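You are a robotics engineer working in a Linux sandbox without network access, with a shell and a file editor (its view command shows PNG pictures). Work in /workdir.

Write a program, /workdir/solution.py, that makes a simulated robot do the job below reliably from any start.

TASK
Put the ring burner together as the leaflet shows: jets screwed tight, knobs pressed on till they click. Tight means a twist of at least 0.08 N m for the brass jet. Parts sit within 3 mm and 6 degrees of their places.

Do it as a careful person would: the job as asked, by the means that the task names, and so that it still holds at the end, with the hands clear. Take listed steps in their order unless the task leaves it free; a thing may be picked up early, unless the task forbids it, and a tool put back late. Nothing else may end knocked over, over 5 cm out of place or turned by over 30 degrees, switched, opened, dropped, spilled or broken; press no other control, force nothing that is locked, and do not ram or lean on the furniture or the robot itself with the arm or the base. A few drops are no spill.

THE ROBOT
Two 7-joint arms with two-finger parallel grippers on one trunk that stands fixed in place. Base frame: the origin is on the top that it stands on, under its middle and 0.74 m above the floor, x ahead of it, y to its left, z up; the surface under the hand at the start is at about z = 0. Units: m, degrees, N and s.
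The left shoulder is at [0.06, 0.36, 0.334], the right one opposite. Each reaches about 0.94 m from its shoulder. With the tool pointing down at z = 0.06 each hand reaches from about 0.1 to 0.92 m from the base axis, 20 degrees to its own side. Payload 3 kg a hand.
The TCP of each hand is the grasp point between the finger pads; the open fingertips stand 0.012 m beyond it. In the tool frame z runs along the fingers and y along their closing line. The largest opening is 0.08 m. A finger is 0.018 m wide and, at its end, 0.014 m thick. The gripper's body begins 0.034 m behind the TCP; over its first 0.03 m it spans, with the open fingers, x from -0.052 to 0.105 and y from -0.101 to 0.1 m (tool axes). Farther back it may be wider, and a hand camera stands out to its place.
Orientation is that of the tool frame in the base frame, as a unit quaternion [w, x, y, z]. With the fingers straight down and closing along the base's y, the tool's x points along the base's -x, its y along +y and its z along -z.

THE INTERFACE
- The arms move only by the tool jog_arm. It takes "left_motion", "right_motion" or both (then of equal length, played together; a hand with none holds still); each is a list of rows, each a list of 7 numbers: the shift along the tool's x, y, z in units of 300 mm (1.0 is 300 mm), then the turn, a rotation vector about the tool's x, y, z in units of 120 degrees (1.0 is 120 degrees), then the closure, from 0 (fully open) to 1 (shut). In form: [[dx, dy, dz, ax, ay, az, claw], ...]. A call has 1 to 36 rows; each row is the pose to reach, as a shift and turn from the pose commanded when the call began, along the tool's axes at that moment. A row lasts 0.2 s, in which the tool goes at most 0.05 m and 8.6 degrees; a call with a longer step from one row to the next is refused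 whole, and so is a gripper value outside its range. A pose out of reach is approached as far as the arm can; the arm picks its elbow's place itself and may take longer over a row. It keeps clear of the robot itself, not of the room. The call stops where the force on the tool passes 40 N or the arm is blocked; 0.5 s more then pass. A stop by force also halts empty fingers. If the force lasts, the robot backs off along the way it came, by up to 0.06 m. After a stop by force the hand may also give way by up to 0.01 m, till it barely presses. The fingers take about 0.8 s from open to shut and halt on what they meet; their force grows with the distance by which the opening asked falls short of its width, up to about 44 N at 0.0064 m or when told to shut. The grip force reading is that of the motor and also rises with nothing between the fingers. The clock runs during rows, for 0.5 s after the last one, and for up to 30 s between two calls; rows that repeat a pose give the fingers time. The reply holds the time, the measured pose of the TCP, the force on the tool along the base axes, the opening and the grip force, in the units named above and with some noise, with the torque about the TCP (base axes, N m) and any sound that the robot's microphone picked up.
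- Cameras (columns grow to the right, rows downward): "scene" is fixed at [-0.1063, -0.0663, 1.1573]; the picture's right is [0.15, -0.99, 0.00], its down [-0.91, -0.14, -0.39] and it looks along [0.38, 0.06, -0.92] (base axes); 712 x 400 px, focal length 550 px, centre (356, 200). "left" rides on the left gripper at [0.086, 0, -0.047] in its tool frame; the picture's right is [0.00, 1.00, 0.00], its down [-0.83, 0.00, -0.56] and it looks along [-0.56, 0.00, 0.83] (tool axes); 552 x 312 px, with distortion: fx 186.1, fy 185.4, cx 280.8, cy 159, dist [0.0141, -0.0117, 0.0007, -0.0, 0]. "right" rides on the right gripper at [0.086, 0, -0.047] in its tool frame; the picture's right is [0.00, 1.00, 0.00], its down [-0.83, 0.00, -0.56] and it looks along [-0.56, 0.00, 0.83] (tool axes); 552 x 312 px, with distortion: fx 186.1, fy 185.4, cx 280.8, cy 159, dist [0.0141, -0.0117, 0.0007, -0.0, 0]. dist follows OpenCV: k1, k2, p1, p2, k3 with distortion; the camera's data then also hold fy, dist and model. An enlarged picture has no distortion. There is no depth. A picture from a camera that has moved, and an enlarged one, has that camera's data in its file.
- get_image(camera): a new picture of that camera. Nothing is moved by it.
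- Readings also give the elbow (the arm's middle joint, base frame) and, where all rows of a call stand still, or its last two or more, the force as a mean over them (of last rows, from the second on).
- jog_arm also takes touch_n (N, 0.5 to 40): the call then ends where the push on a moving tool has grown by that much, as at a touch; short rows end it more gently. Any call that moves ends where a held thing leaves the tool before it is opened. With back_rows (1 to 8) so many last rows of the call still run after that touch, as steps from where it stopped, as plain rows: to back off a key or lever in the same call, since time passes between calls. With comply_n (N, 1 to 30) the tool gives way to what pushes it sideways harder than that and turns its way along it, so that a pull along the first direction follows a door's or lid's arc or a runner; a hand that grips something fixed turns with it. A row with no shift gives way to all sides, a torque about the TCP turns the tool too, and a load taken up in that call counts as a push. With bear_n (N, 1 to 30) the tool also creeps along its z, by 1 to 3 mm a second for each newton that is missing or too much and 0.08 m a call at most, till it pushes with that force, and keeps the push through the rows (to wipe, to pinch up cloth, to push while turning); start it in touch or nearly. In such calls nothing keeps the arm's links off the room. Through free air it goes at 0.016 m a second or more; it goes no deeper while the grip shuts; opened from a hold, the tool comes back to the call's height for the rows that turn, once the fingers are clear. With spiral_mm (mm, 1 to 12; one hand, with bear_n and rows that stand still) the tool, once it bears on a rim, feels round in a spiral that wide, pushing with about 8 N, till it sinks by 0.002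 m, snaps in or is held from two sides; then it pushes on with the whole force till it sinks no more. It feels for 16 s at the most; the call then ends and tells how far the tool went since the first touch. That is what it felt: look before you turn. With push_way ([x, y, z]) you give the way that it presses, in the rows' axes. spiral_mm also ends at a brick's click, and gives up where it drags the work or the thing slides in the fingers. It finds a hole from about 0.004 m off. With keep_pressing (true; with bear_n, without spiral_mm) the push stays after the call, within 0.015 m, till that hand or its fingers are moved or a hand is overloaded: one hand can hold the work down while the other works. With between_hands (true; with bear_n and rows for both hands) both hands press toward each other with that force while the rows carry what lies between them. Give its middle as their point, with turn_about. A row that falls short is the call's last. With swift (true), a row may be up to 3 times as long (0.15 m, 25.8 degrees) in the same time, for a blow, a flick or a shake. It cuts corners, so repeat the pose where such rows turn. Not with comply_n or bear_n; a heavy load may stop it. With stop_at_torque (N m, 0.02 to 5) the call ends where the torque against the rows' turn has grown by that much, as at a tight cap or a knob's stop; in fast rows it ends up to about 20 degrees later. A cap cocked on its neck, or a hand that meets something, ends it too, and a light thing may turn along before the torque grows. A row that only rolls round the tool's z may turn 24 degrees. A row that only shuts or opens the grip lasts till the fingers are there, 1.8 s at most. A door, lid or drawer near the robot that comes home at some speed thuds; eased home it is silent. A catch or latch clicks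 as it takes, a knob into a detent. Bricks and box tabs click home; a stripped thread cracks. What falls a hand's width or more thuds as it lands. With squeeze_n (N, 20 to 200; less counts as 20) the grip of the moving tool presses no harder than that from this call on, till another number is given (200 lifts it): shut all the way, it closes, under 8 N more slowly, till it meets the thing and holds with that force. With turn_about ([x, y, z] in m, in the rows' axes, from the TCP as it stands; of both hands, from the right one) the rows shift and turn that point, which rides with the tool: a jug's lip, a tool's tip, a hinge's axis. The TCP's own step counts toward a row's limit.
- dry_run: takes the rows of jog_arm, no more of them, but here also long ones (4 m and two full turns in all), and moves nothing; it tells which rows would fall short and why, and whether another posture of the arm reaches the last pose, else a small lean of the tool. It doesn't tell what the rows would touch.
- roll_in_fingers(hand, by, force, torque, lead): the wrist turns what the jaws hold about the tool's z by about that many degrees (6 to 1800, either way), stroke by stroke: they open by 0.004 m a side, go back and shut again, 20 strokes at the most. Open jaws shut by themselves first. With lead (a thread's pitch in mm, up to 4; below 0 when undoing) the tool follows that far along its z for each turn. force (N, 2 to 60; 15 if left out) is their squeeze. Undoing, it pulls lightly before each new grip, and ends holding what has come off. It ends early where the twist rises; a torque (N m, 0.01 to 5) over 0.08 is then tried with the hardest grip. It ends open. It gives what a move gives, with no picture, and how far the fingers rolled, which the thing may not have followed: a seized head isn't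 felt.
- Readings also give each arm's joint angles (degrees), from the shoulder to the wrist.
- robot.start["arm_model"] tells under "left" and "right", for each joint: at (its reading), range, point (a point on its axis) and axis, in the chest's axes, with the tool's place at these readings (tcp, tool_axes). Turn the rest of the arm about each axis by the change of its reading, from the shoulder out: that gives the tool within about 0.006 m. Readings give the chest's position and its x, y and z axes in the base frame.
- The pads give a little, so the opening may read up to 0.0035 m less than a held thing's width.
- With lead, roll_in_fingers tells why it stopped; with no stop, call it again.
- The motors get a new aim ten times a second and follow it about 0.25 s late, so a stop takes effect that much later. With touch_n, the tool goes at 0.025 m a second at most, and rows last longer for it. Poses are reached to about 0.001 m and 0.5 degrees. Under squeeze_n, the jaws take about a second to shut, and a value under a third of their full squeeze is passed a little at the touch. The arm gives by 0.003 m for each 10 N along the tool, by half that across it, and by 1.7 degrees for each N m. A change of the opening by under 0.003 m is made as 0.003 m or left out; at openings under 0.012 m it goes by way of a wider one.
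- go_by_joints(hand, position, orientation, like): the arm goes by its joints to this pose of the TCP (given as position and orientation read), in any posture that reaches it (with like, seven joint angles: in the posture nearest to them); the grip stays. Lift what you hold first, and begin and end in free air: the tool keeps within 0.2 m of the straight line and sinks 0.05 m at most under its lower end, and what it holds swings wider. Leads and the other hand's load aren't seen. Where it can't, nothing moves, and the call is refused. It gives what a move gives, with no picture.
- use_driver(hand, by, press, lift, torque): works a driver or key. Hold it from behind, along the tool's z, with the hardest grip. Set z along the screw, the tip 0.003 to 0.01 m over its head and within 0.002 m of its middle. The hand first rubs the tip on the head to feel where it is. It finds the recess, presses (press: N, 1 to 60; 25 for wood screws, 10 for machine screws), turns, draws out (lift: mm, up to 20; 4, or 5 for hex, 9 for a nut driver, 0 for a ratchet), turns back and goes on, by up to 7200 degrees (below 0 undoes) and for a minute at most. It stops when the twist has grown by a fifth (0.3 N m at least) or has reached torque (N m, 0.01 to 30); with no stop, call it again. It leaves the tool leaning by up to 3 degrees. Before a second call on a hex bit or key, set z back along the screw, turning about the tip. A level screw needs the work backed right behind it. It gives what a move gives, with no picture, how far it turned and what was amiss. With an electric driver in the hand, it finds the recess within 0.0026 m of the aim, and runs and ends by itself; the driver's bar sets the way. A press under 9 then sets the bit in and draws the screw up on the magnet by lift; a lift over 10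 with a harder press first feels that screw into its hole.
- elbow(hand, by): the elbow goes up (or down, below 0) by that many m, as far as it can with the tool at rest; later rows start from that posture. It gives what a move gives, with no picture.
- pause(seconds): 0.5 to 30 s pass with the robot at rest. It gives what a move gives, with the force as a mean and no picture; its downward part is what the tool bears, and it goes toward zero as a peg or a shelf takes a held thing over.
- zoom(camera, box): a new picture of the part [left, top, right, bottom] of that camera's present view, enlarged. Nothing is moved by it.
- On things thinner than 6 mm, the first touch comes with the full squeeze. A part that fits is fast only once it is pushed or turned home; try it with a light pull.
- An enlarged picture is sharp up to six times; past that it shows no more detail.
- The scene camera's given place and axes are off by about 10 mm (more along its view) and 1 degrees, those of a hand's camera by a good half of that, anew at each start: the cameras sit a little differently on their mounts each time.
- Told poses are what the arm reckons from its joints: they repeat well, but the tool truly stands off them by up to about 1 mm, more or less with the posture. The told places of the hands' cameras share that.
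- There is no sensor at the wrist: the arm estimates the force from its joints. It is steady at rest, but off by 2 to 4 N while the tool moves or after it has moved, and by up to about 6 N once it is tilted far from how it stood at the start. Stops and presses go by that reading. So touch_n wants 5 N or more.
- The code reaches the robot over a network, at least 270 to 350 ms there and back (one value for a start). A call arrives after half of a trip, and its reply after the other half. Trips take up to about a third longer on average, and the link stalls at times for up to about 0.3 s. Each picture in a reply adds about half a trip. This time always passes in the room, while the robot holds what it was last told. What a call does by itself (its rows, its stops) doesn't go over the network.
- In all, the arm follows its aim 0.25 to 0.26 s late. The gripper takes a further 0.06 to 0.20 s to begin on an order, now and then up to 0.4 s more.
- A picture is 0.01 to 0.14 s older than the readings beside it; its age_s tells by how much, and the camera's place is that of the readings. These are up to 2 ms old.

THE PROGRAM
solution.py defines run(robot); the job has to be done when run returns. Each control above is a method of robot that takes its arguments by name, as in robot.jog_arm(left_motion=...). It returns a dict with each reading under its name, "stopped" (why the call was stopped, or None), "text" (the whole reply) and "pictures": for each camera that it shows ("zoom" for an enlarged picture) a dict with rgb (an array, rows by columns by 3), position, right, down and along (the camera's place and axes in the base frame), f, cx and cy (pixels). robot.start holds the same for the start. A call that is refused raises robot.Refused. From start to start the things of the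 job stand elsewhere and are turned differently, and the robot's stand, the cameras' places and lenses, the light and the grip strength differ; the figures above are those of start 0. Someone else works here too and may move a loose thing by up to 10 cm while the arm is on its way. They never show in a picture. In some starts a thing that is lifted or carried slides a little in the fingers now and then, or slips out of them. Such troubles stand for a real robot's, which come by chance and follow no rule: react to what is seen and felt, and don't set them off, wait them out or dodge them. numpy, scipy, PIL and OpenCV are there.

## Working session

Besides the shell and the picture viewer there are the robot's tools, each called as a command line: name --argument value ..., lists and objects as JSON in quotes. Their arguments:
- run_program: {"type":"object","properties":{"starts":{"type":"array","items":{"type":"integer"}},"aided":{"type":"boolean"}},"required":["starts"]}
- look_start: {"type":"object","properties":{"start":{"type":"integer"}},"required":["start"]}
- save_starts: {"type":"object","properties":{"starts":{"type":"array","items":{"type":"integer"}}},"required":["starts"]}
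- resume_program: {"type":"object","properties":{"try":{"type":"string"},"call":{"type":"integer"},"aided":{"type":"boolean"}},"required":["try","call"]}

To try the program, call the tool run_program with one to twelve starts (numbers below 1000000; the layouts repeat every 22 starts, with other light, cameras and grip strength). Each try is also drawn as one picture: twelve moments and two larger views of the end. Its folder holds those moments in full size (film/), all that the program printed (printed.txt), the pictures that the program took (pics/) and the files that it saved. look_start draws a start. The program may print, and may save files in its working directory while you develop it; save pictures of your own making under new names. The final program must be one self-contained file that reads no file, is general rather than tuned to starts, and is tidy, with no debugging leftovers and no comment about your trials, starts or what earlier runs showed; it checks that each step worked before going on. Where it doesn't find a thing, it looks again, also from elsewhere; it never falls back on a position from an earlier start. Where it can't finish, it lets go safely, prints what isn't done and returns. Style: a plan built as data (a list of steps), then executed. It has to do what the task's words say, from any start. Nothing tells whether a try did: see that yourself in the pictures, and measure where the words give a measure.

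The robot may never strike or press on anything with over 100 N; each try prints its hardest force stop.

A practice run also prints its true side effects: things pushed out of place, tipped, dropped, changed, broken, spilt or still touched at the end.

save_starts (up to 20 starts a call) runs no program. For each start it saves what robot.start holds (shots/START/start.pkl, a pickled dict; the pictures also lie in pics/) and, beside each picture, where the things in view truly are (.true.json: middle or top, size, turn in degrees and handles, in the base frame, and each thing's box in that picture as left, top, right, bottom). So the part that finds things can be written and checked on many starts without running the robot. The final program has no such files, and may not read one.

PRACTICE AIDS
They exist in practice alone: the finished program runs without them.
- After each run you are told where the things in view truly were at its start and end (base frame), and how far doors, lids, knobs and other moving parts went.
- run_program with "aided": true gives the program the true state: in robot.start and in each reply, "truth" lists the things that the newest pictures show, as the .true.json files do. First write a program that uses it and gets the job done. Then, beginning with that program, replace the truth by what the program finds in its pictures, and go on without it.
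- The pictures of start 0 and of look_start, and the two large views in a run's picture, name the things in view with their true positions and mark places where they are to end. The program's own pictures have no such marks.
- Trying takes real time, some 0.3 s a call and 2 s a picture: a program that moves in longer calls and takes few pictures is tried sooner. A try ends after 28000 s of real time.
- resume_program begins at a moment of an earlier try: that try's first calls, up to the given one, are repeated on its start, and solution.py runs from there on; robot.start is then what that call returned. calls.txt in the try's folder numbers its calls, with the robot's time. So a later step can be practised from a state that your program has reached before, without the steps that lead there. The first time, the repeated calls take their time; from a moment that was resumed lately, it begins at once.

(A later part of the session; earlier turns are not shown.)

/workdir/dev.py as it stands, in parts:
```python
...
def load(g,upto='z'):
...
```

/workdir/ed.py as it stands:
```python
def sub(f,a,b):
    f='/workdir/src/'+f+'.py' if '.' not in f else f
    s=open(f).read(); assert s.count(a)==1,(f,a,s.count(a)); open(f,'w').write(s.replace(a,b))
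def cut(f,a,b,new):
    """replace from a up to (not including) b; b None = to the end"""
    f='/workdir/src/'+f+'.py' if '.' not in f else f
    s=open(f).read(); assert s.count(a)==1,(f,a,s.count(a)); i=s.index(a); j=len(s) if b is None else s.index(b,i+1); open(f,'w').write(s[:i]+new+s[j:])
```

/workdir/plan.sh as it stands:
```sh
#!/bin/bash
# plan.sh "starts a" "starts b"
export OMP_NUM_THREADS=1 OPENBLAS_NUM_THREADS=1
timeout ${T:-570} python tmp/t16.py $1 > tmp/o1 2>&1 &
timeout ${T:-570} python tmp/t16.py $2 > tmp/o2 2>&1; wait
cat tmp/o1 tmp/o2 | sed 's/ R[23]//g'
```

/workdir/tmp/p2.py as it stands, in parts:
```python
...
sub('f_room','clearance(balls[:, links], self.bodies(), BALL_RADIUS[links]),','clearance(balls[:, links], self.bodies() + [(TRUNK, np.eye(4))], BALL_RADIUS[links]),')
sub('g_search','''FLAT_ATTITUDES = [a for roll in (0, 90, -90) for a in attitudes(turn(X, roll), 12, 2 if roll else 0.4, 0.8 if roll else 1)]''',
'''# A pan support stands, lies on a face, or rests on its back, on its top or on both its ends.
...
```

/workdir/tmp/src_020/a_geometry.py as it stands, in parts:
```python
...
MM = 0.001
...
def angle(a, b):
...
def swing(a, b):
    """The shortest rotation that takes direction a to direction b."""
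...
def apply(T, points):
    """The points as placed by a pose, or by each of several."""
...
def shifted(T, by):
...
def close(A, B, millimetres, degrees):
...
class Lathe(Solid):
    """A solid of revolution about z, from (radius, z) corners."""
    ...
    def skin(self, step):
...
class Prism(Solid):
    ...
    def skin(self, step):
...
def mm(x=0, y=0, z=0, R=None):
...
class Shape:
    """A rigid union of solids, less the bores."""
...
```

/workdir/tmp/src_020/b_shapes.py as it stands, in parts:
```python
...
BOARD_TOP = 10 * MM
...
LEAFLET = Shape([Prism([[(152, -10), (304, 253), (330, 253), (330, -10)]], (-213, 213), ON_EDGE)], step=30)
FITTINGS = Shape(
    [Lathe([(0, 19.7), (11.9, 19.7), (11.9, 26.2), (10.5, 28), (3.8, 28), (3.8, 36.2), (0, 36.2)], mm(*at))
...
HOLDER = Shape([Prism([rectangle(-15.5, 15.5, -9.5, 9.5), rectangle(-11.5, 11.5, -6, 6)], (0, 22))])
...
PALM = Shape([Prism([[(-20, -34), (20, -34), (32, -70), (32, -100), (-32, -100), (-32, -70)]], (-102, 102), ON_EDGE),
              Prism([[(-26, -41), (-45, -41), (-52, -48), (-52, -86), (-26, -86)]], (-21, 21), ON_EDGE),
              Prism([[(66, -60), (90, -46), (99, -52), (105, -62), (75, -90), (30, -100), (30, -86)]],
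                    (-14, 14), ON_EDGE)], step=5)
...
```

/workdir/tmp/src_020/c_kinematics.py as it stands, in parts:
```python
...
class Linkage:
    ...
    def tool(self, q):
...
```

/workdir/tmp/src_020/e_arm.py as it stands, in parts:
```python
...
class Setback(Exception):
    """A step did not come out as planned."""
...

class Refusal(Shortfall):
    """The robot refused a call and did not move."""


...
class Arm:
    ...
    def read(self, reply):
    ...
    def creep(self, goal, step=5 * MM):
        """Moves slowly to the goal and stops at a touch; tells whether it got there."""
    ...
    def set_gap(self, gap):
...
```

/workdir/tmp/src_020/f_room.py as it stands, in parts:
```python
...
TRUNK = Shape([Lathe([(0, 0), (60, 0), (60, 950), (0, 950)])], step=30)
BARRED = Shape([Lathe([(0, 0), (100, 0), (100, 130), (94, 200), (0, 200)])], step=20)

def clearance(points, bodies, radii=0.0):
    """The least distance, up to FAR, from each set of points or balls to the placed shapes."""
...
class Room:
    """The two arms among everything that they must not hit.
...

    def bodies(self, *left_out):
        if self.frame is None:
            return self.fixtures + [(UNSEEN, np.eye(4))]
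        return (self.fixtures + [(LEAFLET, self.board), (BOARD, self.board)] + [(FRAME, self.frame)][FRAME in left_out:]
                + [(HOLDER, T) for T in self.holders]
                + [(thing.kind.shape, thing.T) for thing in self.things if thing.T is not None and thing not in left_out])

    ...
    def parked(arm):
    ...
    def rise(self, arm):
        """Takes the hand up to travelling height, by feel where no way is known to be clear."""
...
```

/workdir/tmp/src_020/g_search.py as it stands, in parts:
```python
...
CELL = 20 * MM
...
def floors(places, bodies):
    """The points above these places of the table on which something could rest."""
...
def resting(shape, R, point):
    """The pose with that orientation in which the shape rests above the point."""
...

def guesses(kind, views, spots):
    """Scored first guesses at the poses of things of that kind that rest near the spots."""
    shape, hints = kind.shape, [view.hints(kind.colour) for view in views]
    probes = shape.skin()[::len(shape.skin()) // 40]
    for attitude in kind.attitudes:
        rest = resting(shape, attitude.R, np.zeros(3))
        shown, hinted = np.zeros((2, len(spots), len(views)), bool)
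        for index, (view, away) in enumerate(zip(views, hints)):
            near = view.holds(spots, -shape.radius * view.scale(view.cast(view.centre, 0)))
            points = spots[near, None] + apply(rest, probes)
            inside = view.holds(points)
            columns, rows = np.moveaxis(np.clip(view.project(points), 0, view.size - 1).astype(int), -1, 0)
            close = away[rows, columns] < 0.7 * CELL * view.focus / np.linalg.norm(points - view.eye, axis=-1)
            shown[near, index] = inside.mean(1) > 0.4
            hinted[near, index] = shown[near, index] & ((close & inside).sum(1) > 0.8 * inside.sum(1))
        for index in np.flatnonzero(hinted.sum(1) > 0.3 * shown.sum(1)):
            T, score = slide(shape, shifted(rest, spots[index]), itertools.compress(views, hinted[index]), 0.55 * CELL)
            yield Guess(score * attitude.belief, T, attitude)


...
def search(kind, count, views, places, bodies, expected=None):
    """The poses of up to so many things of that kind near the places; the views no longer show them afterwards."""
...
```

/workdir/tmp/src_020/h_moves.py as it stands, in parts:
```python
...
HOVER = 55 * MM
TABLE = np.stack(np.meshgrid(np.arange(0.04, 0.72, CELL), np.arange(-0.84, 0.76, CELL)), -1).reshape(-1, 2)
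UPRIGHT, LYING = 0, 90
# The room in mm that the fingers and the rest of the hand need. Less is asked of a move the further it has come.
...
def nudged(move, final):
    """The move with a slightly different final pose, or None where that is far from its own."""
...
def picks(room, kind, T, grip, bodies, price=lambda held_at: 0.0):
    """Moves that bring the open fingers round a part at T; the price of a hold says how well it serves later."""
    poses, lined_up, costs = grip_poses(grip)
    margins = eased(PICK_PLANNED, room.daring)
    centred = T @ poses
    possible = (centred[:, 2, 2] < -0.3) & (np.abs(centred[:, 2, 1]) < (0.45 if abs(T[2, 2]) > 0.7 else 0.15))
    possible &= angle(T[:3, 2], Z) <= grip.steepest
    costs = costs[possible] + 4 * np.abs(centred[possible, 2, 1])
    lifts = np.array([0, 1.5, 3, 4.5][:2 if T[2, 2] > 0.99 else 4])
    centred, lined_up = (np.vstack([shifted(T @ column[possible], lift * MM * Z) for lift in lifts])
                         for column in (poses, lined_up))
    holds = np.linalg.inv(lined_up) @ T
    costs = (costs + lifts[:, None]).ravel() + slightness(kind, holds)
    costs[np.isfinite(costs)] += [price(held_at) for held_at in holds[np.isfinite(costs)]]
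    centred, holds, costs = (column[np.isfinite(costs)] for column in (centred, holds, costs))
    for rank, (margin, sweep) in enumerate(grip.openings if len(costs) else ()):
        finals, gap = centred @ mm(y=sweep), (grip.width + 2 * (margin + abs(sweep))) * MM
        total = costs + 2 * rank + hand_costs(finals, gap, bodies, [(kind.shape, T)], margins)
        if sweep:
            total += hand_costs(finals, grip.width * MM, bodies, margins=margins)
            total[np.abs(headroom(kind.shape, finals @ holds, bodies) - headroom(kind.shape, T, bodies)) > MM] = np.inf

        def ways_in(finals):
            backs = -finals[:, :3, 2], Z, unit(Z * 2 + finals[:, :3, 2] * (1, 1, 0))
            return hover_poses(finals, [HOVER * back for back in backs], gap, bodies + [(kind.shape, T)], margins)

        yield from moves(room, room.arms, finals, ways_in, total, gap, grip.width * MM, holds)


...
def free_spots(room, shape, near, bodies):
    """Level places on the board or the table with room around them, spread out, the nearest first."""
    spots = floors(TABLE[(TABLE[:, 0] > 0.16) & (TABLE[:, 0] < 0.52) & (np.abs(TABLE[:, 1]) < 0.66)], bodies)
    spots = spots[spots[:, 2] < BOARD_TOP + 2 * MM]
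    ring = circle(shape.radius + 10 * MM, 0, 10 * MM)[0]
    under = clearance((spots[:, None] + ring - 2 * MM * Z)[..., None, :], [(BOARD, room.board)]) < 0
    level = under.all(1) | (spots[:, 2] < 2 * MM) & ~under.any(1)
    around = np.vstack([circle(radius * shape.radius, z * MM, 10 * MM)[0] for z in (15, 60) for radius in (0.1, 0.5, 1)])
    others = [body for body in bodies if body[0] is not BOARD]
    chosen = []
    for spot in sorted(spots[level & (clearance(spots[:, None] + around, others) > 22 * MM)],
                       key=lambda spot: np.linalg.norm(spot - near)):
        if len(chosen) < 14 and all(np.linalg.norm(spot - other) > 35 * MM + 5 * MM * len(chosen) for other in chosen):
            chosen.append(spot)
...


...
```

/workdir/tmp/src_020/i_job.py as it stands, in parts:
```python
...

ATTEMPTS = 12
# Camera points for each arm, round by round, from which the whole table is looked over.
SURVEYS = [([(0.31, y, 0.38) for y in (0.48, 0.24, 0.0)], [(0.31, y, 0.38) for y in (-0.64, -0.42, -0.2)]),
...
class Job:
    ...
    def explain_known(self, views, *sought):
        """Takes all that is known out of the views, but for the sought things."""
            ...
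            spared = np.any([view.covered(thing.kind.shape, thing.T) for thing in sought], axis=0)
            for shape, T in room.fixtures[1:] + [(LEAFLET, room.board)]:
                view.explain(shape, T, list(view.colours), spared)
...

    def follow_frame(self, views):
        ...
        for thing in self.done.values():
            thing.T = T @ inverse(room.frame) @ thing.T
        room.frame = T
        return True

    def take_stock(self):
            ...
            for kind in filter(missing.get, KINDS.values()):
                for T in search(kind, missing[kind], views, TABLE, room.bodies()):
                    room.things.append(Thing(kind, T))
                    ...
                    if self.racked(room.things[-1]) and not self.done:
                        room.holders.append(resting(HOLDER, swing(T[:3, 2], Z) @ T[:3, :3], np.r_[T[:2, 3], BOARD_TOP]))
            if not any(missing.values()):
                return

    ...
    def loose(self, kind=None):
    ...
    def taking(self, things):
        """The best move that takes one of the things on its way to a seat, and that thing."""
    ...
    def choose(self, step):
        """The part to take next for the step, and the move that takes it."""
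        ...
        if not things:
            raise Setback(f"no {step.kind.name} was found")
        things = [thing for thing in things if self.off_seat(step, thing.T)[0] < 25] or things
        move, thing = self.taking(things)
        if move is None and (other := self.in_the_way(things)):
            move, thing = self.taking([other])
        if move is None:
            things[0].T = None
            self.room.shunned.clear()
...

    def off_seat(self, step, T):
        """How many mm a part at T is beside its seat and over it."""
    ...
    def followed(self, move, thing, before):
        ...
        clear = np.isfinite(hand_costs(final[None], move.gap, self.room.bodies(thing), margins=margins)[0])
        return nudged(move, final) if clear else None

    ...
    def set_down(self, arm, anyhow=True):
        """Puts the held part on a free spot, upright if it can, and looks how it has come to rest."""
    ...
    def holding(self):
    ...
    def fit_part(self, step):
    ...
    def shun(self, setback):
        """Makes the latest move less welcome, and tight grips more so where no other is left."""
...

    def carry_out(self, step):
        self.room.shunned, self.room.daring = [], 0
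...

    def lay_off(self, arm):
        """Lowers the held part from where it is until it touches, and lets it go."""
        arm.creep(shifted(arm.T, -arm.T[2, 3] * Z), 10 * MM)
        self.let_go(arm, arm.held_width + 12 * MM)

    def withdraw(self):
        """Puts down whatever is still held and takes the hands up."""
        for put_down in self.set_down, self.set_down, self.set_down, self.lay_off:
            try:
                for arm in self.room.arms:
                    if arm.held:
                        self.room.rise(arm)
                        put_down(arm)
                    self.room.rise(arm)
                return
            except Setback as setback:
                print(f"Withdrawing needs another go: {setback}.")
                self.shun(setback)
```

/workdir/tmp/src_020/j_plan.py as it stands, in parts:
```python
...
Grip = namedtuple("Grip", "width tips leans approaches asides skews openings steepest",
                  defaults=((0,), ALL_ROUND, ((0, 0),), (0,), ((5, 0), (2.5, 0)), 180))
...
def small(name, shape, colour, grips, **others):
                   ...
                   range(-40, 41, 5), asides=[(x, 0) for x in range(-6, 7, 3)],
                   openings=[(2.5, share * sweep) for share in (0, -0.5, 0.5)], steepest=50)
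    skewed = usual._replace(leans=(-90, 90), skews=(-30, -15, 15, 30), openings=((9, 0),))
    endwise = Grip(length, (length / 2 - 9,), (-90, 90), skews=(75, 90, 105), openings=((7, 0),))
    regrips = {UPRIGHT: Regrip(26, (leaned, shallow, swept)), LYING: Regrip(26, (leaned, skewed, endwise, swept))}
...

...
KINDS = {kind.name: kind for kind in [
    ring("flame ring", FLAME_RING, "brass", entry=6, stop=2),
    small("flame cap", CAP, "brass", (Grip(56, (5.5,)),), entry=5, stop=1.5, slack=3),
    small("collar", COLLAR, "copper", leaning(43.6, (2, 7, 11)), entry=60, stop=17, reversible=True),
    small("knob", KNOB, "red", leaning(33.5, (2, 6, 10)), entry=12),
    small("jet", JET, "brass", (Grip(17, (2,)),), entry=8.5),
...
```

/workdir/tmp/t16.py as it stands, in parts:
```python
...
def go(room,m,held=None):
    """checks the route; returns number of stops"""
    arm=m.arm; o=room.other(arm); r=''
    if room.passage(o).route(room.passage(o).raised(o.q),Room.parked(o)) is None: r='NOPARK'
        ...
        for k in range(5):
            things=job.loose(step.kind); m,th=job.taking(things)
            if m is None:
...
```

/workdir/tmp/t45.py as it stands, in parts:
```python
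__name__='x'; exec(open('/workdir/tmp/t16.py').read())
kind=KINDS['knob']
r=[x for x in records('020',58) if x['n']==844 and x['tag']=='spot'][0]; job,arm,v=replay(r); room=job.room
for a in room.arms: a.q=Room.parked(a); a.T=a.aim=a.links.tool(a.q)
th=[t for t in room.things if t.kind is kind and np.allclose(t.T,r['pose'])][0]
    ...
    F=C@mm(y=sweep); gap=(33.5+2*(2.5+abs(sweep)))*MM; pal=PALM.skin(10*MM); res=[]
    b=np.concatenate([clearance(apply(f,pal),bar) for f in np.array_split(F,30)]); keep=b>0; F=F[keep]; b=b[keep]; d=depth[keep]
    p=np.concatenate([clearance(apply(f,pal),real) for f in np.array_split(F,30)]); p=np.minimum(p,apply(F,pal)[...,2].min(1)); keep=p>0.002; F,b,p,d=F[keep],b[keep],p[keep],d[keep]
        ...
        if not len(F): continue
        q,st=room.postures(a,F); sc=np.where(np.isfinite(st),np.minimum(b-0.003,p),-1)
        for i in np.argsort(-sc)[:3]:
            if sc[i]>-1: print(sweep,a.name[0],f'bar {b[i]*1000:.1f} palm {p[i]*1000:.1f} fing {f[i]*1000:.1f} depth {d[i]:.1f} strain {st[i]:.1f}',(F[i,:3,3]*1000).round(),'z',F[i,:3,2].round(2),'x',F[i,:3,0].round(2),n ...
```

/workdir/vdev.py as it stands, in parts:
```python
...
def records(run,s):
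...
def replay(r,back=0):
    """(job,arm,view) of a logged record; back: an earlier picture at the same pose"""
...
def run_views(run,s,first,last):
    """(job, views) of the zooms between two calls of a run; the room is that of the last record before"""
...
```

```bash
cd /workdir && export OMP_NUM_THREADS=1 OPENBLAS_NUM_THREADS=1 && cat > tmp/t48.py <<'E'
exec(open('/workdir/vdev.py').read())
rows=[r for r in pickle.load(open('tmp/probe_rows.pkl','rb')) if r['arm']=='left']
base=np.array([0.06,-0.36,0]); Ts=np.array([shifted(r['T'],-base) for r in rows]); Ts[:,:3,3]*=1000
def seg(a,b,n): return np.linspace(a,b,n)
def model(p,Ts,detail=False):
    (R0,Rm,Rt,zt,R1,cx,cy,ex,exy, hx0,hy0,hx1,hy1,hz0,hz1,hr, bx,by,bz0,bz1, cxa,cza,cxb,czb,cw)=p
    parts=[]
    hand=np.vstack([seg((sx*hx,-hy,z),(sx*hx,hy,z),21) for sx in(-1,1) for hx,hy,z in((hx0,hy0,hz0),(hx1,hy1,hz1),((hx0+hx1)/2,(hy0+hy1)/2,(hz0+hz1)/2))])
    box=np.vstack([seg((bx,-by,z),(bx,by,z),7) for z in (bz0,(bz0+bz1)/2,bz1)])
    cam=np.vstack([seg((x,-cw,z),(x,cw,z),5) for x,z in ((cxa,cza),(cxb,czb))])
    out=[]
    for P,r in((hand,hr),(box,0),(cam,0)):
        W=apply(Ts,P); x=W[...,0]-cx; y=W[...,1]-cy; rad=np.hypot(x,y); b=np.arctan2(y,x); z=W[...,2]
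        R=np.interp(z,(40,90,140),(R0,Rm,Rt))+ex*np.cos(4*b)+exy*np.sin(4*b)
        low=np.hypot(np.maximum(rad-R+35,0),np.maximum(z-zt,0))-35
        out.append(np.minimum(low,rad-R1).min(1)-r)
    out=np.array(out); return out if detail else out.min(0)
p0=np.array([100,100,100,140,85,0,0,0,0, 8,90,18,90,-46,-88,12, -52,21,-48,-86, 92,-46,105,-62,14.])
names='R0,Rm,Rt,zt,R1,cx,cy,ex,exy,hx0,hy0,hx1,hy1,hz0,hz1,hr,bx,by,bz0,bz1,cxa,cza,cxb,czb,cw'.split(',')
sig=np.array([20]*9+[8]*7+[2,8,8,8]+[4,4,2,4,8])
f=least_squares(lambda p:np.r_[model(p,Ts),(p-p0)/sig],p0,loss='cauchy',f_scale=1.0,diff_step=None,x_scale=1)
print(dict(zip(names,f.x.round(1)))); e=model(f.x,Ts); w=model(f.x,Ts,True).argmin(0)
for k in range(3): print(k,(w==k).sum(),np.percentile(e[w==k],[2,10,25,50,75,90,98]).round(1))
pickle.dump(f.x,open('tmp/barfit.pkl','wb'))
for i in np.argsort(-e)[:25]: print(e[i].round(1),w[i],Ts[i,:3,3].round(),Ts[i,:3,2].round(2),Ts[i,:3,0].round(2),np.degrees(rows[i]['q']).round())
E
python tmp/t48.py
```

```text
{'R0': np.float64(101.2), 'Rm': np.float64(100.6), 'Rt': np.float64(101.2), 'zt': np.float64(140.8), 'R1': np.float64(82.7), 'cx': np.float64(5.1), 'cy': np.float64(6.1), 'ex': np.float64(-0.0), 'exy': np.float64(0.2), 'hx0': np.float64(9.5), 'hy0': np.float64(89.6), 'hx1': np.float64(16.5), 'hy1': np.float64(84.7), 'hz0': np.float64(-46.5), 'hz1': np.float64(-95.2), 'hr': np.float64(7.7), 'bx': np.float64(-48.2), 'by': np.float64(15.6), 'bz0': np.float64(-44.7), 'bz1': np.float64(-86.0), 'cxa': np.float64(88.1), 'cza': np.float64(-45.6), 'cxb': np.float64(105.8), 'czb': np.float64(-69.6), 'cw': np.float64(9.6)}
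0 346 [-3.3 -1.2 -0.5  0.   0.5  1.5 10.7]
1 52 [-0.9 -0.6 -0.2  0.2  7.3 18.4 20.5]
2 112 [-10.   -3.1  -0.6   0.    0.6   4.   15.4]
38.7 0 [ 97.  71. 126.] [-0.74 -0.4  -0.54] [ 0.47  0.26 -0.84] [-47.  40. -28. 106. -59.  48. 130.]
36.1 0 [132.  21. 126.] [-0.69 -0.62 -0.38] [-0.28 -0.26  0.92] [-16.  75. -66. 103. -15.  22. -75.]
30.6 0 [107.  84. 107.] [-0.84 -0.04 -0.54] [ 0.54  0.03 -0.84] [-48.  50. -24.  89. -37.  71. 130.]
29.0 1 [110.  71.  39.] [-0.85 -0.08 -0.52] [ 0.52  0.05 -0.85] [-50.  60. -23.  82. -37.  68. 132.]
27.2 0 [116.  68. 128.] [-0.66  0.04 -0.75] [ 0.75 -0.05 -0.66] [-54.  47. -21.  86. -24.  69. 125.]
25.7 2 [80. 94. 91.] [-0.4  -0.76 -0.51] [-0.24 -0.45  0.86] [-34.  58. -33. 117.  63. -31. 185.]
23.8 0 [121.  58. 124.] [-0.59  0.09 -0.8 ] [ 0.79 -0.12 -0.6 ] [-62.  47. -13.  81. -24.  72. 128.]
21.7 2 [129. -16.  85.] [-0.73 -0.28 -0.63] [-0.58 -0.23  0.78] [-35.  74. -53.  76.  -0.  50. -82.]
20.5 1 [78. 95. 91.] [-0.36 -0.71 -0.61] [ 0.28  0.54 -0.79] [-37.  52. -31. 119.  61. -25.   2.]
19.9 1 [ 91. 102.  69.] [-0.73 -0.16 -0.66] [ 0.65  0.14 -0.75] [-50.  45. -24. 103. -41.  52. 130.]
19.6 1 [105.  60. 125.] [-0.59 -0.19 -0.78] [ 0.74  0.24 -0.62] [-55.  40. -21.  99. -35.  49. 115.]
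19.6 1 [ 37. 113. 123.] [-0.13 -0.62 -0.77] [ 0.16  0.76 -0.63] [-74.  30.  -2. 130.  45. -23. -21.]
18.5 0 [138. -12.  64.] [-0.68 -0.58 -0.44] [-0.33 -0.28  0.9 ] [-25.  81. -61.  90. -11.  27. -76.]
18.5 1 [112.  62.  33.] [-0.77 -0.07 -0.63] [ 0.63  0.06 -0.77] [-57.  57. -16.  82. -38.  65. 131.]
17.2 1 [109.  74. 129.] [-0.5  -0.03 -0.87] [ 0.87  0.05 -0.5 ] [-57.  39. -19.  97. -21.  55. 117.]
15.6 2 [124. -20. 107.] [-0.75 -0.16 -0.64] [-0.63 -0.14  0.76] [-40.  74. -53.  66.   2.  63. -80.]
14.5 2 [130. -15. 129.] [-0.65 -0.28 -0.7 ] [-0.65 -0.28  0.71] [-35.  65. -52.  81.   1.  48. -89.]
13.9 2 [135.  18.  82.] [-0.48 -0.49 -0.73] [-0.5  -0.52  0.69] [ -32.   60.  -49.  102.   -4.   17. -100.]
12.8 2 [ 87. 111.  38.] [ 0.11 -0.78 -0.61] [ 0.08 -0.61  0.79] [-30.  53. -47. 118. 164.  30.  54.]
11.7 2 [117.  19.  87.] [-0.8  -0.01 -0.61] [-0.61 -0.    0.8 ] [-38.  76. -54.  66.   4.  73. -71.]
11.6 0 [139.  11.  56.] [-0.51 -0.62 -0.6 ] [-0.38 -0.46  0.8 ] [-27.  71. -55. 101.  -9.  10. -89.]
11.5 1 [73. 96. 62.] [-0.38 -0.63 -0.67] [ 0.35  0.58 -0.74] [-30.  60. -39. 116.  71. -13.   1.]
11.4 2 [124.  12.  44.] [-0.81 -0.32 -0.49] [-0.46 -0.18  0.87] [-30.  80. -56.  80.  -4.  49. -73.]
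10.6 0 [132.  32. 124.] [-0.4   0.23 -0.89] [ 0.77 -0.44 -0.46] [-67.  56. -12.  63. -10.  82. 138.]
10.4 2 [132.  27.  88.] [-0.43 -0.46 -0.78] [-0.53 -0.57  0.63] [ -34.   55.  -46.  104.   -2.   17. -105.]
```

```bash
cd /workdir && python - <<'E'
import pickle,numpy as np
for s in (0,1,5,11,14,21):
    st=pickle.load(open(f'data/survey{s}.pkl','rb'))['start']
    print(s,st['chest position'],st['chest axes'],st['arm_model']['right']['point'][0],st['arm_model']['left']['point'][0])
D=pickle.load(open('/workdir/runs/021_start14/probe.pkl','rb'))
print(np.degrees(D[0]['oq']).round(), np.degrees(D[600]['oq']).round())
E
```

```text
0 [0.0002, 0.0001, 0.3342] [[1.0, 0.0004, 0.0], [-0.0004, 1.0, 0.0], [0.0, 0.0, 1.0]] [0.06, -0.36, 0.0] [0.06, 0.36, 0.0]
1 [-0.0001, -0.0, 0.3339] [[1.0, 0.0004, 0.0], [-0.0004, 1.0, 0.0], [0.0, 0.0, 1.0]] [0.06, -0.36, 0.0] [0.06, 0.36, 0.0]
5 [-0.0001, -0.0001, 0.3339] [[1.0, 0.0004, 0.0], [-0.0004, 1.0, 0.0], [0.0, 0.0, 1.0]] [0.06, -0.36, 0.0] [0.06, 0.36, 0.0]
11 [0.0001, 0.0002, 0.334] [[1.0, 0.0004, 0.0], [-0.0004, 1.0, 0.0], [0.0, 0.0, 1.0]] [0.06, -0.36, 0.0] [0.06, 0.36, 0.0]
14 [0.0001, 0.0001, 0.3339] [[1.0, 0.0004, 0.0], [-0.0004, 1.0, 0.0], [0.0, 0.0, 1.0]] [0.06, -0.36, 0.0] [0.06, 0.36, 0.0]
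21 [-0.0001, -0.0001, 0.3339] [[1.0, 0.0, 0.0], [0.0, 1.0, 0.0], [0.0, 0.0, 1.0]] [0.06, -0.36, 0.0] [0.06, 0.36, 0.0]
[ 13. -17. -79. 128. -17.  56.   1.] [ 13. -17. -79. 128. -17.  56.   1.]
```

```bash
cd /workdir && export OMP_NUM_THREADS=1 OPENBLAS_NUM_THREADS=1 && cat > tmp/barmodel.py <<'E'
src=open('/workdir/tmp/t48.py').read(); exec(src[src.index('def seg'):src.index('p0=np')]); BP=pickle.load(open('/workdir/tmp/barfit.pkl','rb'))
def truebar(F,detail=False):
    Ts=shifted(F,-np.array([0.06,-0.36,0])); Ts[:,:3,3]*=1000; return model(BP,Ts,detail)*MM
E
sed -e 's#^kind=KINDS#exec(open("/workdir/tmp/barmodel.py").read()); kind=KINDS#' -e 's#b=np.concatenate(\[clearance(apply(f,pal),bar) for f in np.array_split(F,30)\])#b=np.concatenate([truebar(f) for f in np.array_split(F,30)])#' -e 's#np.minimum(b-0.003,p)#np.minimum(b,p)#' -e "s#strain {st\[i\]:.1f}'#strain {st[i]:.1f} old {clearance(apply(F[i],pal),bar)*1000:.1f}',(truebar(F[i][None],True)[:,0]*1000).round()#" -e 's#for a in room.arms:$#for a in room.arms[:1]:#' tmp/t45.py > tmp/t49.py; (python tmp/t49.py first > tmp/o1 2>&1 & python tmp/t49.py second > tmp/o2 2>&1; wait; cat tmp/o1; echo; cat tmp/o2)
```

```text
[ 0.1751 -0.2856  0.0053] 18.702947573960113
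0 none
10 none
-10 l bar 2.6 palm 3.9 fing 2.6 depth 5.3 strain 0.8 old 6.4 [ 17.   3. 122.] [ 173. -274.   28.] z [-0.36 -0.1  -0.93] x [ 0.92  0.1  -0.37] [-49.  49. -29. 104.   0.  33. 104.]
-10 l bar 3.4 palm 2.0 fing 2.6 depth 4.9 strain 1.7 old 6.0 [  7.   3. 114.] [ 172. -275.   30.] z [-0.44  0.01 -0.9 ] x [ 0.9  -0.03 -0.44] [-48.  52. -31.  96.   0.  46. 112.]
-10 l bar 1.9 palm 8.5 fing 2.6 depth 5.3 strain 1.7 old 5.2 [  7.   2. 117.] [ 175. -276.   28.] z [-0.36  0.01 -0.93] x [ 0.93 -0.03 -0.36] [-52.  50. -26.  98.   0.  43. 111.]
20.5 none
-20.5 l bar 6.8 palm 8.5 fing 2.6 depth 5.3 strain 1.5 old 5.6 [  7.   9. 120.] [ 175. -265.   28.] z [-0.36  0.01 -0.93] x [ 0.93 -0.03 -0.36] [-51.  49. -27. 100.   0.  42. 111.]
-20.5 l bar 3.9 palm 5.6 fing 2.6 depth 7.2 strain 1.7 old 2.8 [  4.   7. 118.] [ 172. -265.   27.] z [-0.36  0.01 -0.93] x [ 0.93 -0.03 -0.36] [-51.  49. -27. 101.   0.  42. 111.]
-20.5 l bar 3.8 palm 7.4 fing 2.6 depth 5.4 strain 1.1 old 7.2 [ 13.   4. 123.] [ 171. -264.   27.] z [-0.28 -0.09 -0.96] x [ 0.95  0.11 -0.28] [-54.  45. -24. 107.   0.  30. 101.]

[ 0.1751 -0.2856  0.0053] 18.702947573960113
0 none
10 none
-10 l bar 1.9 palm 2.8 fing 2.6 depth 5.3 strain 1.7 old 5.2 [  7.   2. 117.] [ 175. -276.   28.] z [-0.36  0.01 -0.93] x [ 0.93 -0.03 -0.36] [-52.  50. -26.  98.   0.  43. 111.]
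20.5 none
-20.5 l bar 6.8 palm 2.6 fing 2.6 depth 5.3 strain 1.5 old 5.6 [  7.   9. 120.] [ 175. -265.   28.] z [-0.36  0.01 -0.93] x [ 0.93 -0.03 -0.36] [-51.  49. -27. 100.   0.  42. 111.]
-20.5 l bar 2.4 palm 3.4 fing 2.6 depth 5.4 strain 0.7 old 6.4 [ 21.   2. 126.] [ 168. -264.   26.] z [-0.25 -0.19 -0.95] x [ 0.92  0.25 -0.3 ] [-53.  45. -25. 112.   0.  21.  93.]
-20.5 l bar 2.3 palm 2.5 fing 2.6 depth 5.4 strain 1.8 old 0.4 [  2.   5. 119.] [ 175. -265.   28.] z [-0.28  0.01 -0.96] x [ 0.96 -0.03 -0.28] [-57.  46. -22. 102.   0.  39. 109.]
```

```bash
cd /workdir && export OMP_NUM_THREADS=1 OPENBLAS_NUM_THREADS=1 && cat tmp/t43.py; cat tmp/t36.py; W=170 ./lg 020 44 195 300 | cut -c1-170 | grep -v ' \. ' | head -60; ./vw 020 44:225,468
```

```text
exec(open('/workdir/vdev.py').read())
job,V=run_views('020',55,641,675); room=job.room
print([ (T[:3,3]*1000).round(1).tolist() for T in room.holders])
room.things=[t for t in room.things if t.fitted]
job.explain_known(V)
kind=KINDS['pan support']
_settle=settle
def settle(kind,guess,views,bodies):
    g,sh=_settle(kind,guess,views,bodies)
    print('  guess',f'{guess.score:.1f}',(apply(guess.T,kind.shape.middle)*1000).round(0),guess.T[2,:3].round(1),'->',(apply(g.T,kind.shape.middle)*1000).round(0),f'score {g.score:.1f} share {sh:.2f} head {headroom(kind.shape,g.T,bodies)*1000:.1f} agree',np.round(agreement(kind.shape,g.T,showing(views,kind.shape,g.T),bodies,kind.colour),2))
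    return g,sh
t=time.time(); r=search(kind,2,V,TABLE[np.abs(TABLE[:,1]-room.board[1,3])<0.71],room.bodies()); print(len(r),time.time()-t)
exec(open('/workdir/vdev.py').read())
import os; exec(os.environ.get('SET',''))
run,s=sys.argv[1],int(sys.argv[2]); ns=list(map(int,sys.argv[3].split(',')))
_settle=settle; ims=[]
def settle(kind,guess,views,bodies):
    g,share=_settle(kind,guess,views,bodies); h=headroom(kind.shape,g.T,bodies); a=agreement(kind.shape,g.T,views,bodies,kind.colour)
    print(f'   from {guess.T[:3,3].round(3)} t{angle(guess.T[:3,2],Z):.0f} s{guess.score:.1f} -> {g.T[:3,3].round(4)} ax{g.T[:3,2].round(2)} t{angle(g.T[:3,2],Z):.0f} score {g.score:.1f} share {share:.2f} head {h*1000:.1f} agr {a[0]:.2f}/{a[1]:.0f}')
    return g,share
R=records(run,s)
for n in ns:
    r=[x for x in R if x['n']==n and x['tag']=='spot'][0]; job,arm,v=replay(r); kind=KINDS[r['kind']]
    th=[t for t in job.room.things if t.kind is kind and t.T is not None and np.allclose(t.T,r['pose'])][0]
    if len(sys.argv)>4: th.T=pickle.load(open(f'data/found{s%22}.pkl','rb'))[kind.name][int(sys.argv[4])]
    arm.look=lambda *a: v
    print(n,'expected',th.T[:3,3].round(4),th.T[:3,2].round(2)); print(job.find(arm,th,12,1),th.T[:3,3].round(4),th.T[:3,2].round(2))
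    im=overlay(v,[(kind.shape,th.T)],1); 
    for e in np.round(v.edgels).astype(int): im[e[1],e[0]]=(0,0,255)
    ims.append(im)
dev.montage('tmp/v.png',ims,2)
221 557.5 > follow_frame
221 557.5 = frame moved False (380.1 -35.0 10.0) t0.0
221 557.5 < cpu take_stock 82
221 557.5 = plan right cost 14.3 final (519.9 -156.4 24.7) tilt -5 gap 27 q [30, 19, -6, 140, -1, 17, 26]
225 597.1 = spot (512.8 -148.9 19.6) t90.1 no truth near
225 597.1 = plan none
225 597.1 ! the fingers can't get at that jet
225 597.1 < cpu fit_part 87
225 597.1 > fit_part left jet
225 597.1 = plan none
225 597.1 ! the fingers can't get at a jet
225 597.1 > fit_part left jet
225 597.1 > take_stock
261 649.5 > follow_frame
261 649.5 = frame moved False (380.1 -35.0 10.0) t0.0
```

View /workdir/tmp/v.png

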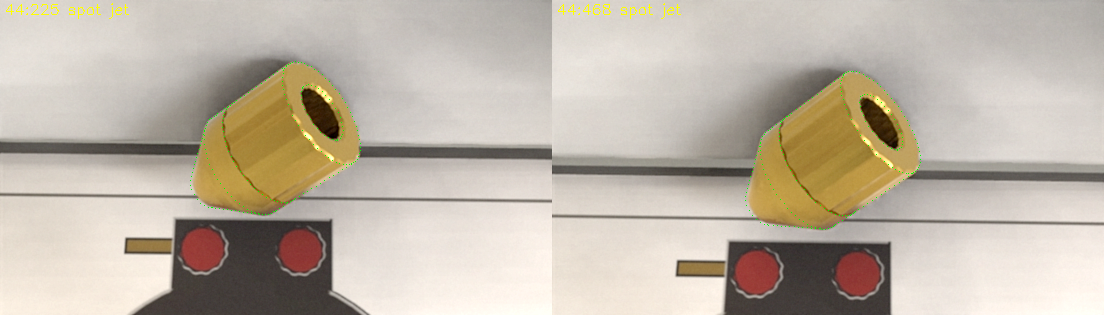

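```bash
cd /workdir && export OMP_NUM_THREADS=1 OPENBLAS_NUM_THREADS=1 && cat > tmp/e1.py <<'E'
import sys; sys.path.insert(0,'/workdir')
from ed import *
# --- table extent
sub('h_moves','''TABLE = np.stack(np.meshgrid(np.arange(0.04, 0.72, CELL), np.arange(-0.84, 0.76, CELL)), -1).reshape(-1, 2)
''','''# Places on the table, in the board's axes.
TABLE = np.stack(np.meshgrid(np.arange(-0.34, 0.33, CELL), np.arange(-0.7, 0.71, CELL), 0), -1).reshape(-1, 3)
''')
sub('h_moves','''    spots = floors(TABLE[(TABLE[:, 0] > 0.16) & (TABLE[:, 0] < 0.52) & (np.abs(TABLE[:, 1]) < 0.66)], bodies)
''','''    places = apply(room.board, TABLE[np.abs(TABLE[:, 1]) < 0.61])[:, :2]
    spots = floors(places[(places[:, 0] > 0.17) & (places[:, 0] < 0.51) & (np.abs(places[:, 1]) < 0.66)], bodies)
''')
sub('i_job','search(kind, missing[kind], views, TABLE, room.bodies())','search(kind, missing[kind], views, apply(room.board, TABLE)[:, :2], room.bodies())')
# --- holders
sub('i_job','''                        room.holders.append(resting(HOLDER, swing(T[:3, 2], Z) @ T[:3, :3], np.r_[T[:2, 3], BOARD_TOP]))
''','''                        room.holders.append(holder_under(T))
''')
sub('i_job','''                thing.T = T
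                return True
        self.explain_known([view], thing)''','''                thing.T, holder = T, holder_under(T)
                self.room.holders = [holder if close(old, holder, 15, 180) else old for old in self.room.holders]
                return True
        self.explain_known([view], thing)''')
sub('g_search','''def guesses(kind, views, spots):''','''def holder_under(T):
    """The pose of the holder in which a pan support stands at T."""
    return resting(HOLDER, swing(T[:3, 2], Z) @ T[:3, :3], np.r_[T[:2, 3], BOARD_TOP])


def guesses(kind, views, spots):''')
# --- leaflet
sub('i_job','room.fixtures[1:] + [(LEAFLET, room.board)]','room.fixtures[1:] + [(LEAFLET, room.board @ ABOVE_ITS_FOOT)]')
sub('b_shapes','''FITTINGS = Shape(''','''ABOVE_ITS_FOOT = mm(20, 0, 35)
FITTINGS = Shape(''')
# --- grips
sub('j_plan','openings=[(2.5, share * sweep) for share in (0, -0.5, 0.5)], steepest=50)','openings=[(2.5, share * sweep) for share in (0, -0.5, 0.5, -1, 1)], steepest=50)')
sub('j_plan','''    skewed = usual._replace(leans=(-90, 90), skews=(-30, -15, 15, 30), openings=((9, 0),))
''','''    skewed = Grip(usual.width, (*usual.tips, min(usual.tips) - 6, max(usual.tips) + 6), (-90, 90),
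                  skews=(-45, -30, -15, 15, 30, 45), openings=((9, 0),))
''')
# --- keep-out
sub('f_room','''BARRED = Shape([Lathe([(0, 0), (100, 0), (100, 130), (94, 200), (0, 200)])], step=20)''',
 '''BARRED = Shape([Lathe([(0, 0), (101, 0), (101, 150), (88, 175), (88, 200), (0, 200)])], step=20)''')
sub('f_room','''    def bodies(self, *left_out):''','''    def allows(self, poses):
        """Whether the robot lets a hand go to each of these poses."""
        return clearance(apply(poses, PALM.skin(10 * MM)), self.barred) > 3 * MM

    def bodies(self, *left_out):''')
sub('h_moves','''        if sweep:
            total +=''','''        total[np.isfinite(total)] += np.where(room.allows(finals[np.isfinite(total)]), 0, np.inf)
        if sweep:
            total +=''')
sub('i_job','''        return nudged(move, final) if clear else None''','''        return nudged(move, final) if clear and self.room.allows(final) else None''')
# --- near the seat first
sub('i_job','''        things = [thing for thing in things if self.off_seat(step, thing.T)[0] < 25] or things
        move, thing = self.taking(things)
''','''        things = [thing for thing in things if self.off_seat(step, thing.T)[0] < 25] or things
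        crowding = [thing for thing in things if self.off_seat(step, thing.T)[0] < CROWDING]
        move, thing = self.taking(crowding)
        if move is None:
            move, thing = self.taking([thing for thing in things if thing not in crowding])
''')
sub('i_job','''ATTEMPTS = 12
''','''ATTEMPTS, SEARCHES = 12, 3
# A part within so many mm of a seat goes first, since a fitted one would be in the hand's way.
CROWDING = 100
''')
# --- give up on what isn't found
sub('e_arm','''class Refusal(Shortfall):''','''class Loss(Setback):
    """A part is nowhere to be seen."""


class Refusal(Shortfall):''')
sub('i_job','''raise Setback(f"no {step.kind.name} was found")''','''raise Loss(f"no {step.kind.name} was found")''')
cut('i_job','    def carry_out(self, step):','    def withdraw(self):','''    def lay_off(self, arm):
        """Lowers whatever is between the fingers until it touches, and lets it go."""
        arm.held = None
        arm.creep(shifted(arm.T, -arm.T[2, 3] * Z), 10 * MM)
        arm.set_gap(arm.gap + 12 * MM)
        arm.creep(shifted(arm.T, 80 * MM * Z))

    def free_fingers(self):
        """Lays off a part that has slipped and that the fingers have caught again in some unknown way."""
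        for arm in self.room.arms:
            if arm.closure == 1 and not arm.held:
                arm.set_gap(0)
                if arm.gap > 3 * MM:
                    self.lay_off(arm)

    def carry_out(self, step):
        self.room.shunned, self.room.daring, losses = [], 0, 0
        for attempt in range(ATTEMPTS):
            try:
                self.free_fingers()
                if self.holding() and attempt % 3 == 2:
                    self.room.rise(self.holding())
                    self.set_down(self.holding(), anyhow=False)
                self.fit_part(step)
                return print(f"The {step.name} is in place.")
            except Setback as setback:
                print(f"The {step.name} needs another go: {setback}.")
                self.shun(setback)
                if (losses := losses + isinstance(setback, Loss)) == SEARCHES:
                    break
        raise Setback(f"the {step.name} could not be fitted")

''')
sub('i_job','''            try:
                for arm in self.room.arms:
                    if arm.held:''','''            try:
                self.free_fingers()
                for arm in self.room.arms:
                    if arm.held:''')
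E
python tmp/e1.py && sed -n '/def withdraw/,$p' src/i_job.py; W=200 ./lg 020 50 | grep -n -B6 -A12 'slipped' | cut -c1-220 | head -60
```

```text
    def withdraw(self):
        """Puts down whatever is still held and takes the hands up."""
        for put_down in self.set_down, self.set_down, self.set_down, self.lay_off:
            try:
                self.free_fingers()
                for arm in self.room.arms:
                    if arm.held:
                        self.room.rise(arm)
                        put_down(arm)
                    self.room.rise(arm)
                return
            except Setback as setback:
                print(f"Withdrawing needs another go: {setback}.")
                self.shun(setback)
368-348 920.2 = spot (377.8 222.6 9.8) t0.5 err (-0.3 0.4 -0.9) true tilt 0
369-348 920.2 > grasp
370-349 922.6 . jog_ r 1 (378.5 224.1 107.3) t0 F [0, 0, 0] g45.1 
371-351 926.3 . jog_ r 12 {'touch_n': 10} (378.3 222.3 51.3) t1 F [0, 1, 2] g45.1 
372-352 928.1 . jog_ r 1 (377.8 222.0 51.5) t1 F [-1, 0, 2] g35.6 
373-353 930.0 . jog_ r 6 (377.7 221.8 85.1) t1 F [-1, 1, -2] g26.7 stopped in row 6 (right hand): the held thing left the tool; the commanded pose is now the measured one stopped in row 6 (right hand): th
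374:353 930.0 ! the tube slipped out of the fingers
375-353 930.0 < cpu fit_part 28
376-353 930.0 > fit_part left tube
377-353 930.0 > take_stock
378-354 931.8 . jog_ r 5 (378.1 222.3 183.1) t1 F [-1, 1, -1] g26.5 
379-355 934.6 . go_b r (470.9 -80.6 210.0) t13 F [-1, 1, -1] g26.5 q46,6,-10,129,-8,56,-19 off2 
380-356 936.7 . go_b r (549.3 -513.2 296.5) t7 F [0, 1, -2] g26.5 q28,-5,-43,128,-12,56,-9 off1 
381-357 938.8 . go_b r (251.2 -837.8 291.8) t2 F [0, 1, 0] g26.5 q12,-17,-78,128,-17,56,1 off1 
382-358 940.1 . jog_ l 1 (252.5 838.1 292.6) t2 F [-2, 0, 1] g79.4 
383-359 943.6 . go_b l (420.4 508.9 277.3) t30 F [-2, 1, 0] g79.4 q-21,-26,7,157,-36,47,-79 off1 
384-364 948.5 . go_b l (420.3 288.2 276.3) t30 F [0, 0, 1] g79.4 q28,-20,-4,149,-31,68,-50 off0 
385-369 953.7 . go_b l (419.8 68.8 276.0) t30 F [-1, 1, -1] g79.4 q76,2,-29,123,-19,78,-36 off17 
386-374 959.1 . go_b l (535.5 484.2 308.1) t13 F [-1, 0, 2] g79.4 q41,-7,-51,126,-17,67,-18 off3 
```

```bash
cd /workdir && export OMP_NUM_THREADS=1 OPENBLAS_NUM_THREADS=1 && python - <<'E'
import sys; sys.path.insert(0,'/workdir')
from ed import *
cut('tmp/t16.py','            things=job.loose(step.kind); m,th=job.taking(things)','            arm=m.arm;','''            things=job.loose(step.kind); Ts=[t.T for t in things]; m=None
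            for room.daring in 0,1.5,3:
                try: m,th=job.choose(step); break
                except Cramp: things[0].T=Ts[0]; txt+=f' CRAMP at {things[0].T[:3,3].round(3)} t{angle(things[0].T[:3,2],Z):.0f}'
                except Loss: break
            if m is None: th=things[0]; break
            if th.kind is not step.kind: txt+=' CLEAR '+th.kind.name
''')
sub('tmp/t16.py','''        t=time.time(); txt=\'\'''','''        t=time.time(); txt=\'\'
        if not job.loose(step.kind): continue''')
E
ONLY=knob ./plan.sh "14 1 21 8 10 18 15 9" "16 11 19 7 2 3 4 12"
```

```text
== 14 32s knob l23/t21 down0 l9/t15|knob r16/t25
== 1 12s knob l10/t15|knob l24/t30 down0 l6 RVIA
== 21 36s knob l7|knob r126/t53 down90 r22/t25 down0 l7 34s
== 8 16s knob l17/t20|knob r29/t52 down0 l6
== 10 21s knob r17/t40 down0 l9/t15|knob r23/t50 down0 l6
== 18 21s knob r17/t20 down0 l9/t15|knob r23/t50 down0 l6
== 15 8s knob l12/t15|knob r21/t45 down0 l6
== 9 3s knob l6|knob l8/t15
== 16 9s knob l8/t15|knob l20/t30 down0 l6
== 11 17s knob l23/t15 down0 l8|knob r20/t40 down0 l6
== 19 3s knob l8|knob l11/t15
== 7 11s knob l11/t15|knob r22/t35 down0 l6
== 2 28s knob r18/t18 down0 l9/t15|knob r20/t38 down0 l6
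== 3 15s knob l8|knob l18/t30
== 4 20s knob r17/t30 down0 l7|knob r18/t35 down0 l6
== 12 3s knob l7|knob l13
```

```bash
cd /workdir && export OMP_NUM_THREADS=1 OPENBLAS_NUM_THREADS=1 && cat > tmp/t50.py <<'E'
__name__='x'; exec(open('/workdir/tmp/t16.py').read())
r=[x for x in records('020',44) if x['n']==225 and x['tag']=='spot'][0]; job,arm,v=replay(r); room=job.room
for a in room.arms: a.q=Room.parked(a); a.T=a.aim=a.links.tool(a.q)
for s,t in zip(job.plan.values(),[t for t in room.things if t.fitted]): job.done[s.name]=t
th=[t for t in room.things if t.kind.name=='jet' and not t.fitted and t.T is not None and np.allclose(t.T,r['pose'])][0]
t=time.time(); m,_=job.taking([th]); print(time.time()-t, m and (m.arm.name,m.cost,m.final.round(3),m.gap))
for a,b in (186,221),(226,261),(262,297):
    job,V=run_views('020',44,a,b); room=job.room
    room.things=[t for t in room.things if t.fitted or t.kind.name!='jet']
    job.explain_known(V); kind=KINDS['jet']
    r=search(kind,1,V,apply(room.board,TABLE)[:,:2],room.bodies()); print(len(V),[(apply(T,kind.shape.middle).round(3),T[:3,2].round(2)) for T in r])
E
python tmp/t50.py > tmp/o3 2>&1 & timeout 560 python tmp/t16.py 19 20 0 9 > tmp/o1 2>&1; wait; cat tmp/o3 tmp/o1 | sed 's/ R[23]//g'
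```

```text
2.9687793254852295 ('right', np.float64(120.99888811304056), array([[-0.999,  0.049, -0.001,  0.516],
       [ 0.049,  0.999,  0.001, -0.153],
       [ 0.001,  0.001, -1.   ,  0.026],
       [ 0.   ,  0.   ,  0.   ,  1.   ]]), 0.035)
24 [(array([ 0.523, -0.159,  0.019]), array([ 0.7 , -0.71, -0.06]))]
24 [(array([ 0.524, -0.157,  0.018]), array([ 0.7 , -0.71, -0.03]))]
24 [(array([ 0.523, -0.16 ,  0.018]), array([ 0.65, -0.76,  0.  ]))]
== 19 56s jet r23/t21 down0 l3|jet r24/t28 down0 l3|jet l27/t31 down0 r3|tube r12/t30|tube l14/t30|tube l18/t60 down0 r7|collar r4|collar l10/t15|collar r13/t30|cup r4|er ring l5|me ring r3|ame cap l4|support l4|support l6|support l4|support l6|knob l8|knob l11/t15
== 20 65s jet l109 down90 l27/t20 down0 l4|jet l115 down90 l24/t15 down0 l8|tube r3|tube r3|tube r8|collar r3|collar r7|collar l23/t54 down0 r5|cup r3|er ring l5|me ring r3|ame cap r4|support l5|support l7|support l11|support r14/t16|knob r12/t15|knob l10/t9
== 0 77s jet l3|jet l111 down90 l27/t20 down0 l8|jet r114/t18 down90 r25/t20 down0 r3|tube r3|tube r7|tube r116 down90 r20/t15 down0 l3|collar r5|collar l10/t40|collar l21/t41 down0 r4|cup r2|er ring l5|me ring r3|ame cap r2|support l5|support l7|support l11|support r12/t30|knob l9|knob r16/t30
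== 9 62s jet r25/t36 down0 l3|jet r27/t35 SWEEP down0 l3|jet r29/t14 down0 r5|tube r2|tube r7|tube r117/t41 down90 r20/t15 down0 l3|collar r5|collar r8|collar l24/t49 down0 r5|cup r4|er ring l5|me ring r3|ame cap r2|support l5|support l7|support l11|support r12/t30|knob l6|knob l8/t15
```

```bash
cd /workdir && cp -r src tmp/src_022 && python mk.py "LIMIT=5000; CACHE=False; GO_ON=False"
```

```text
built 180190
```

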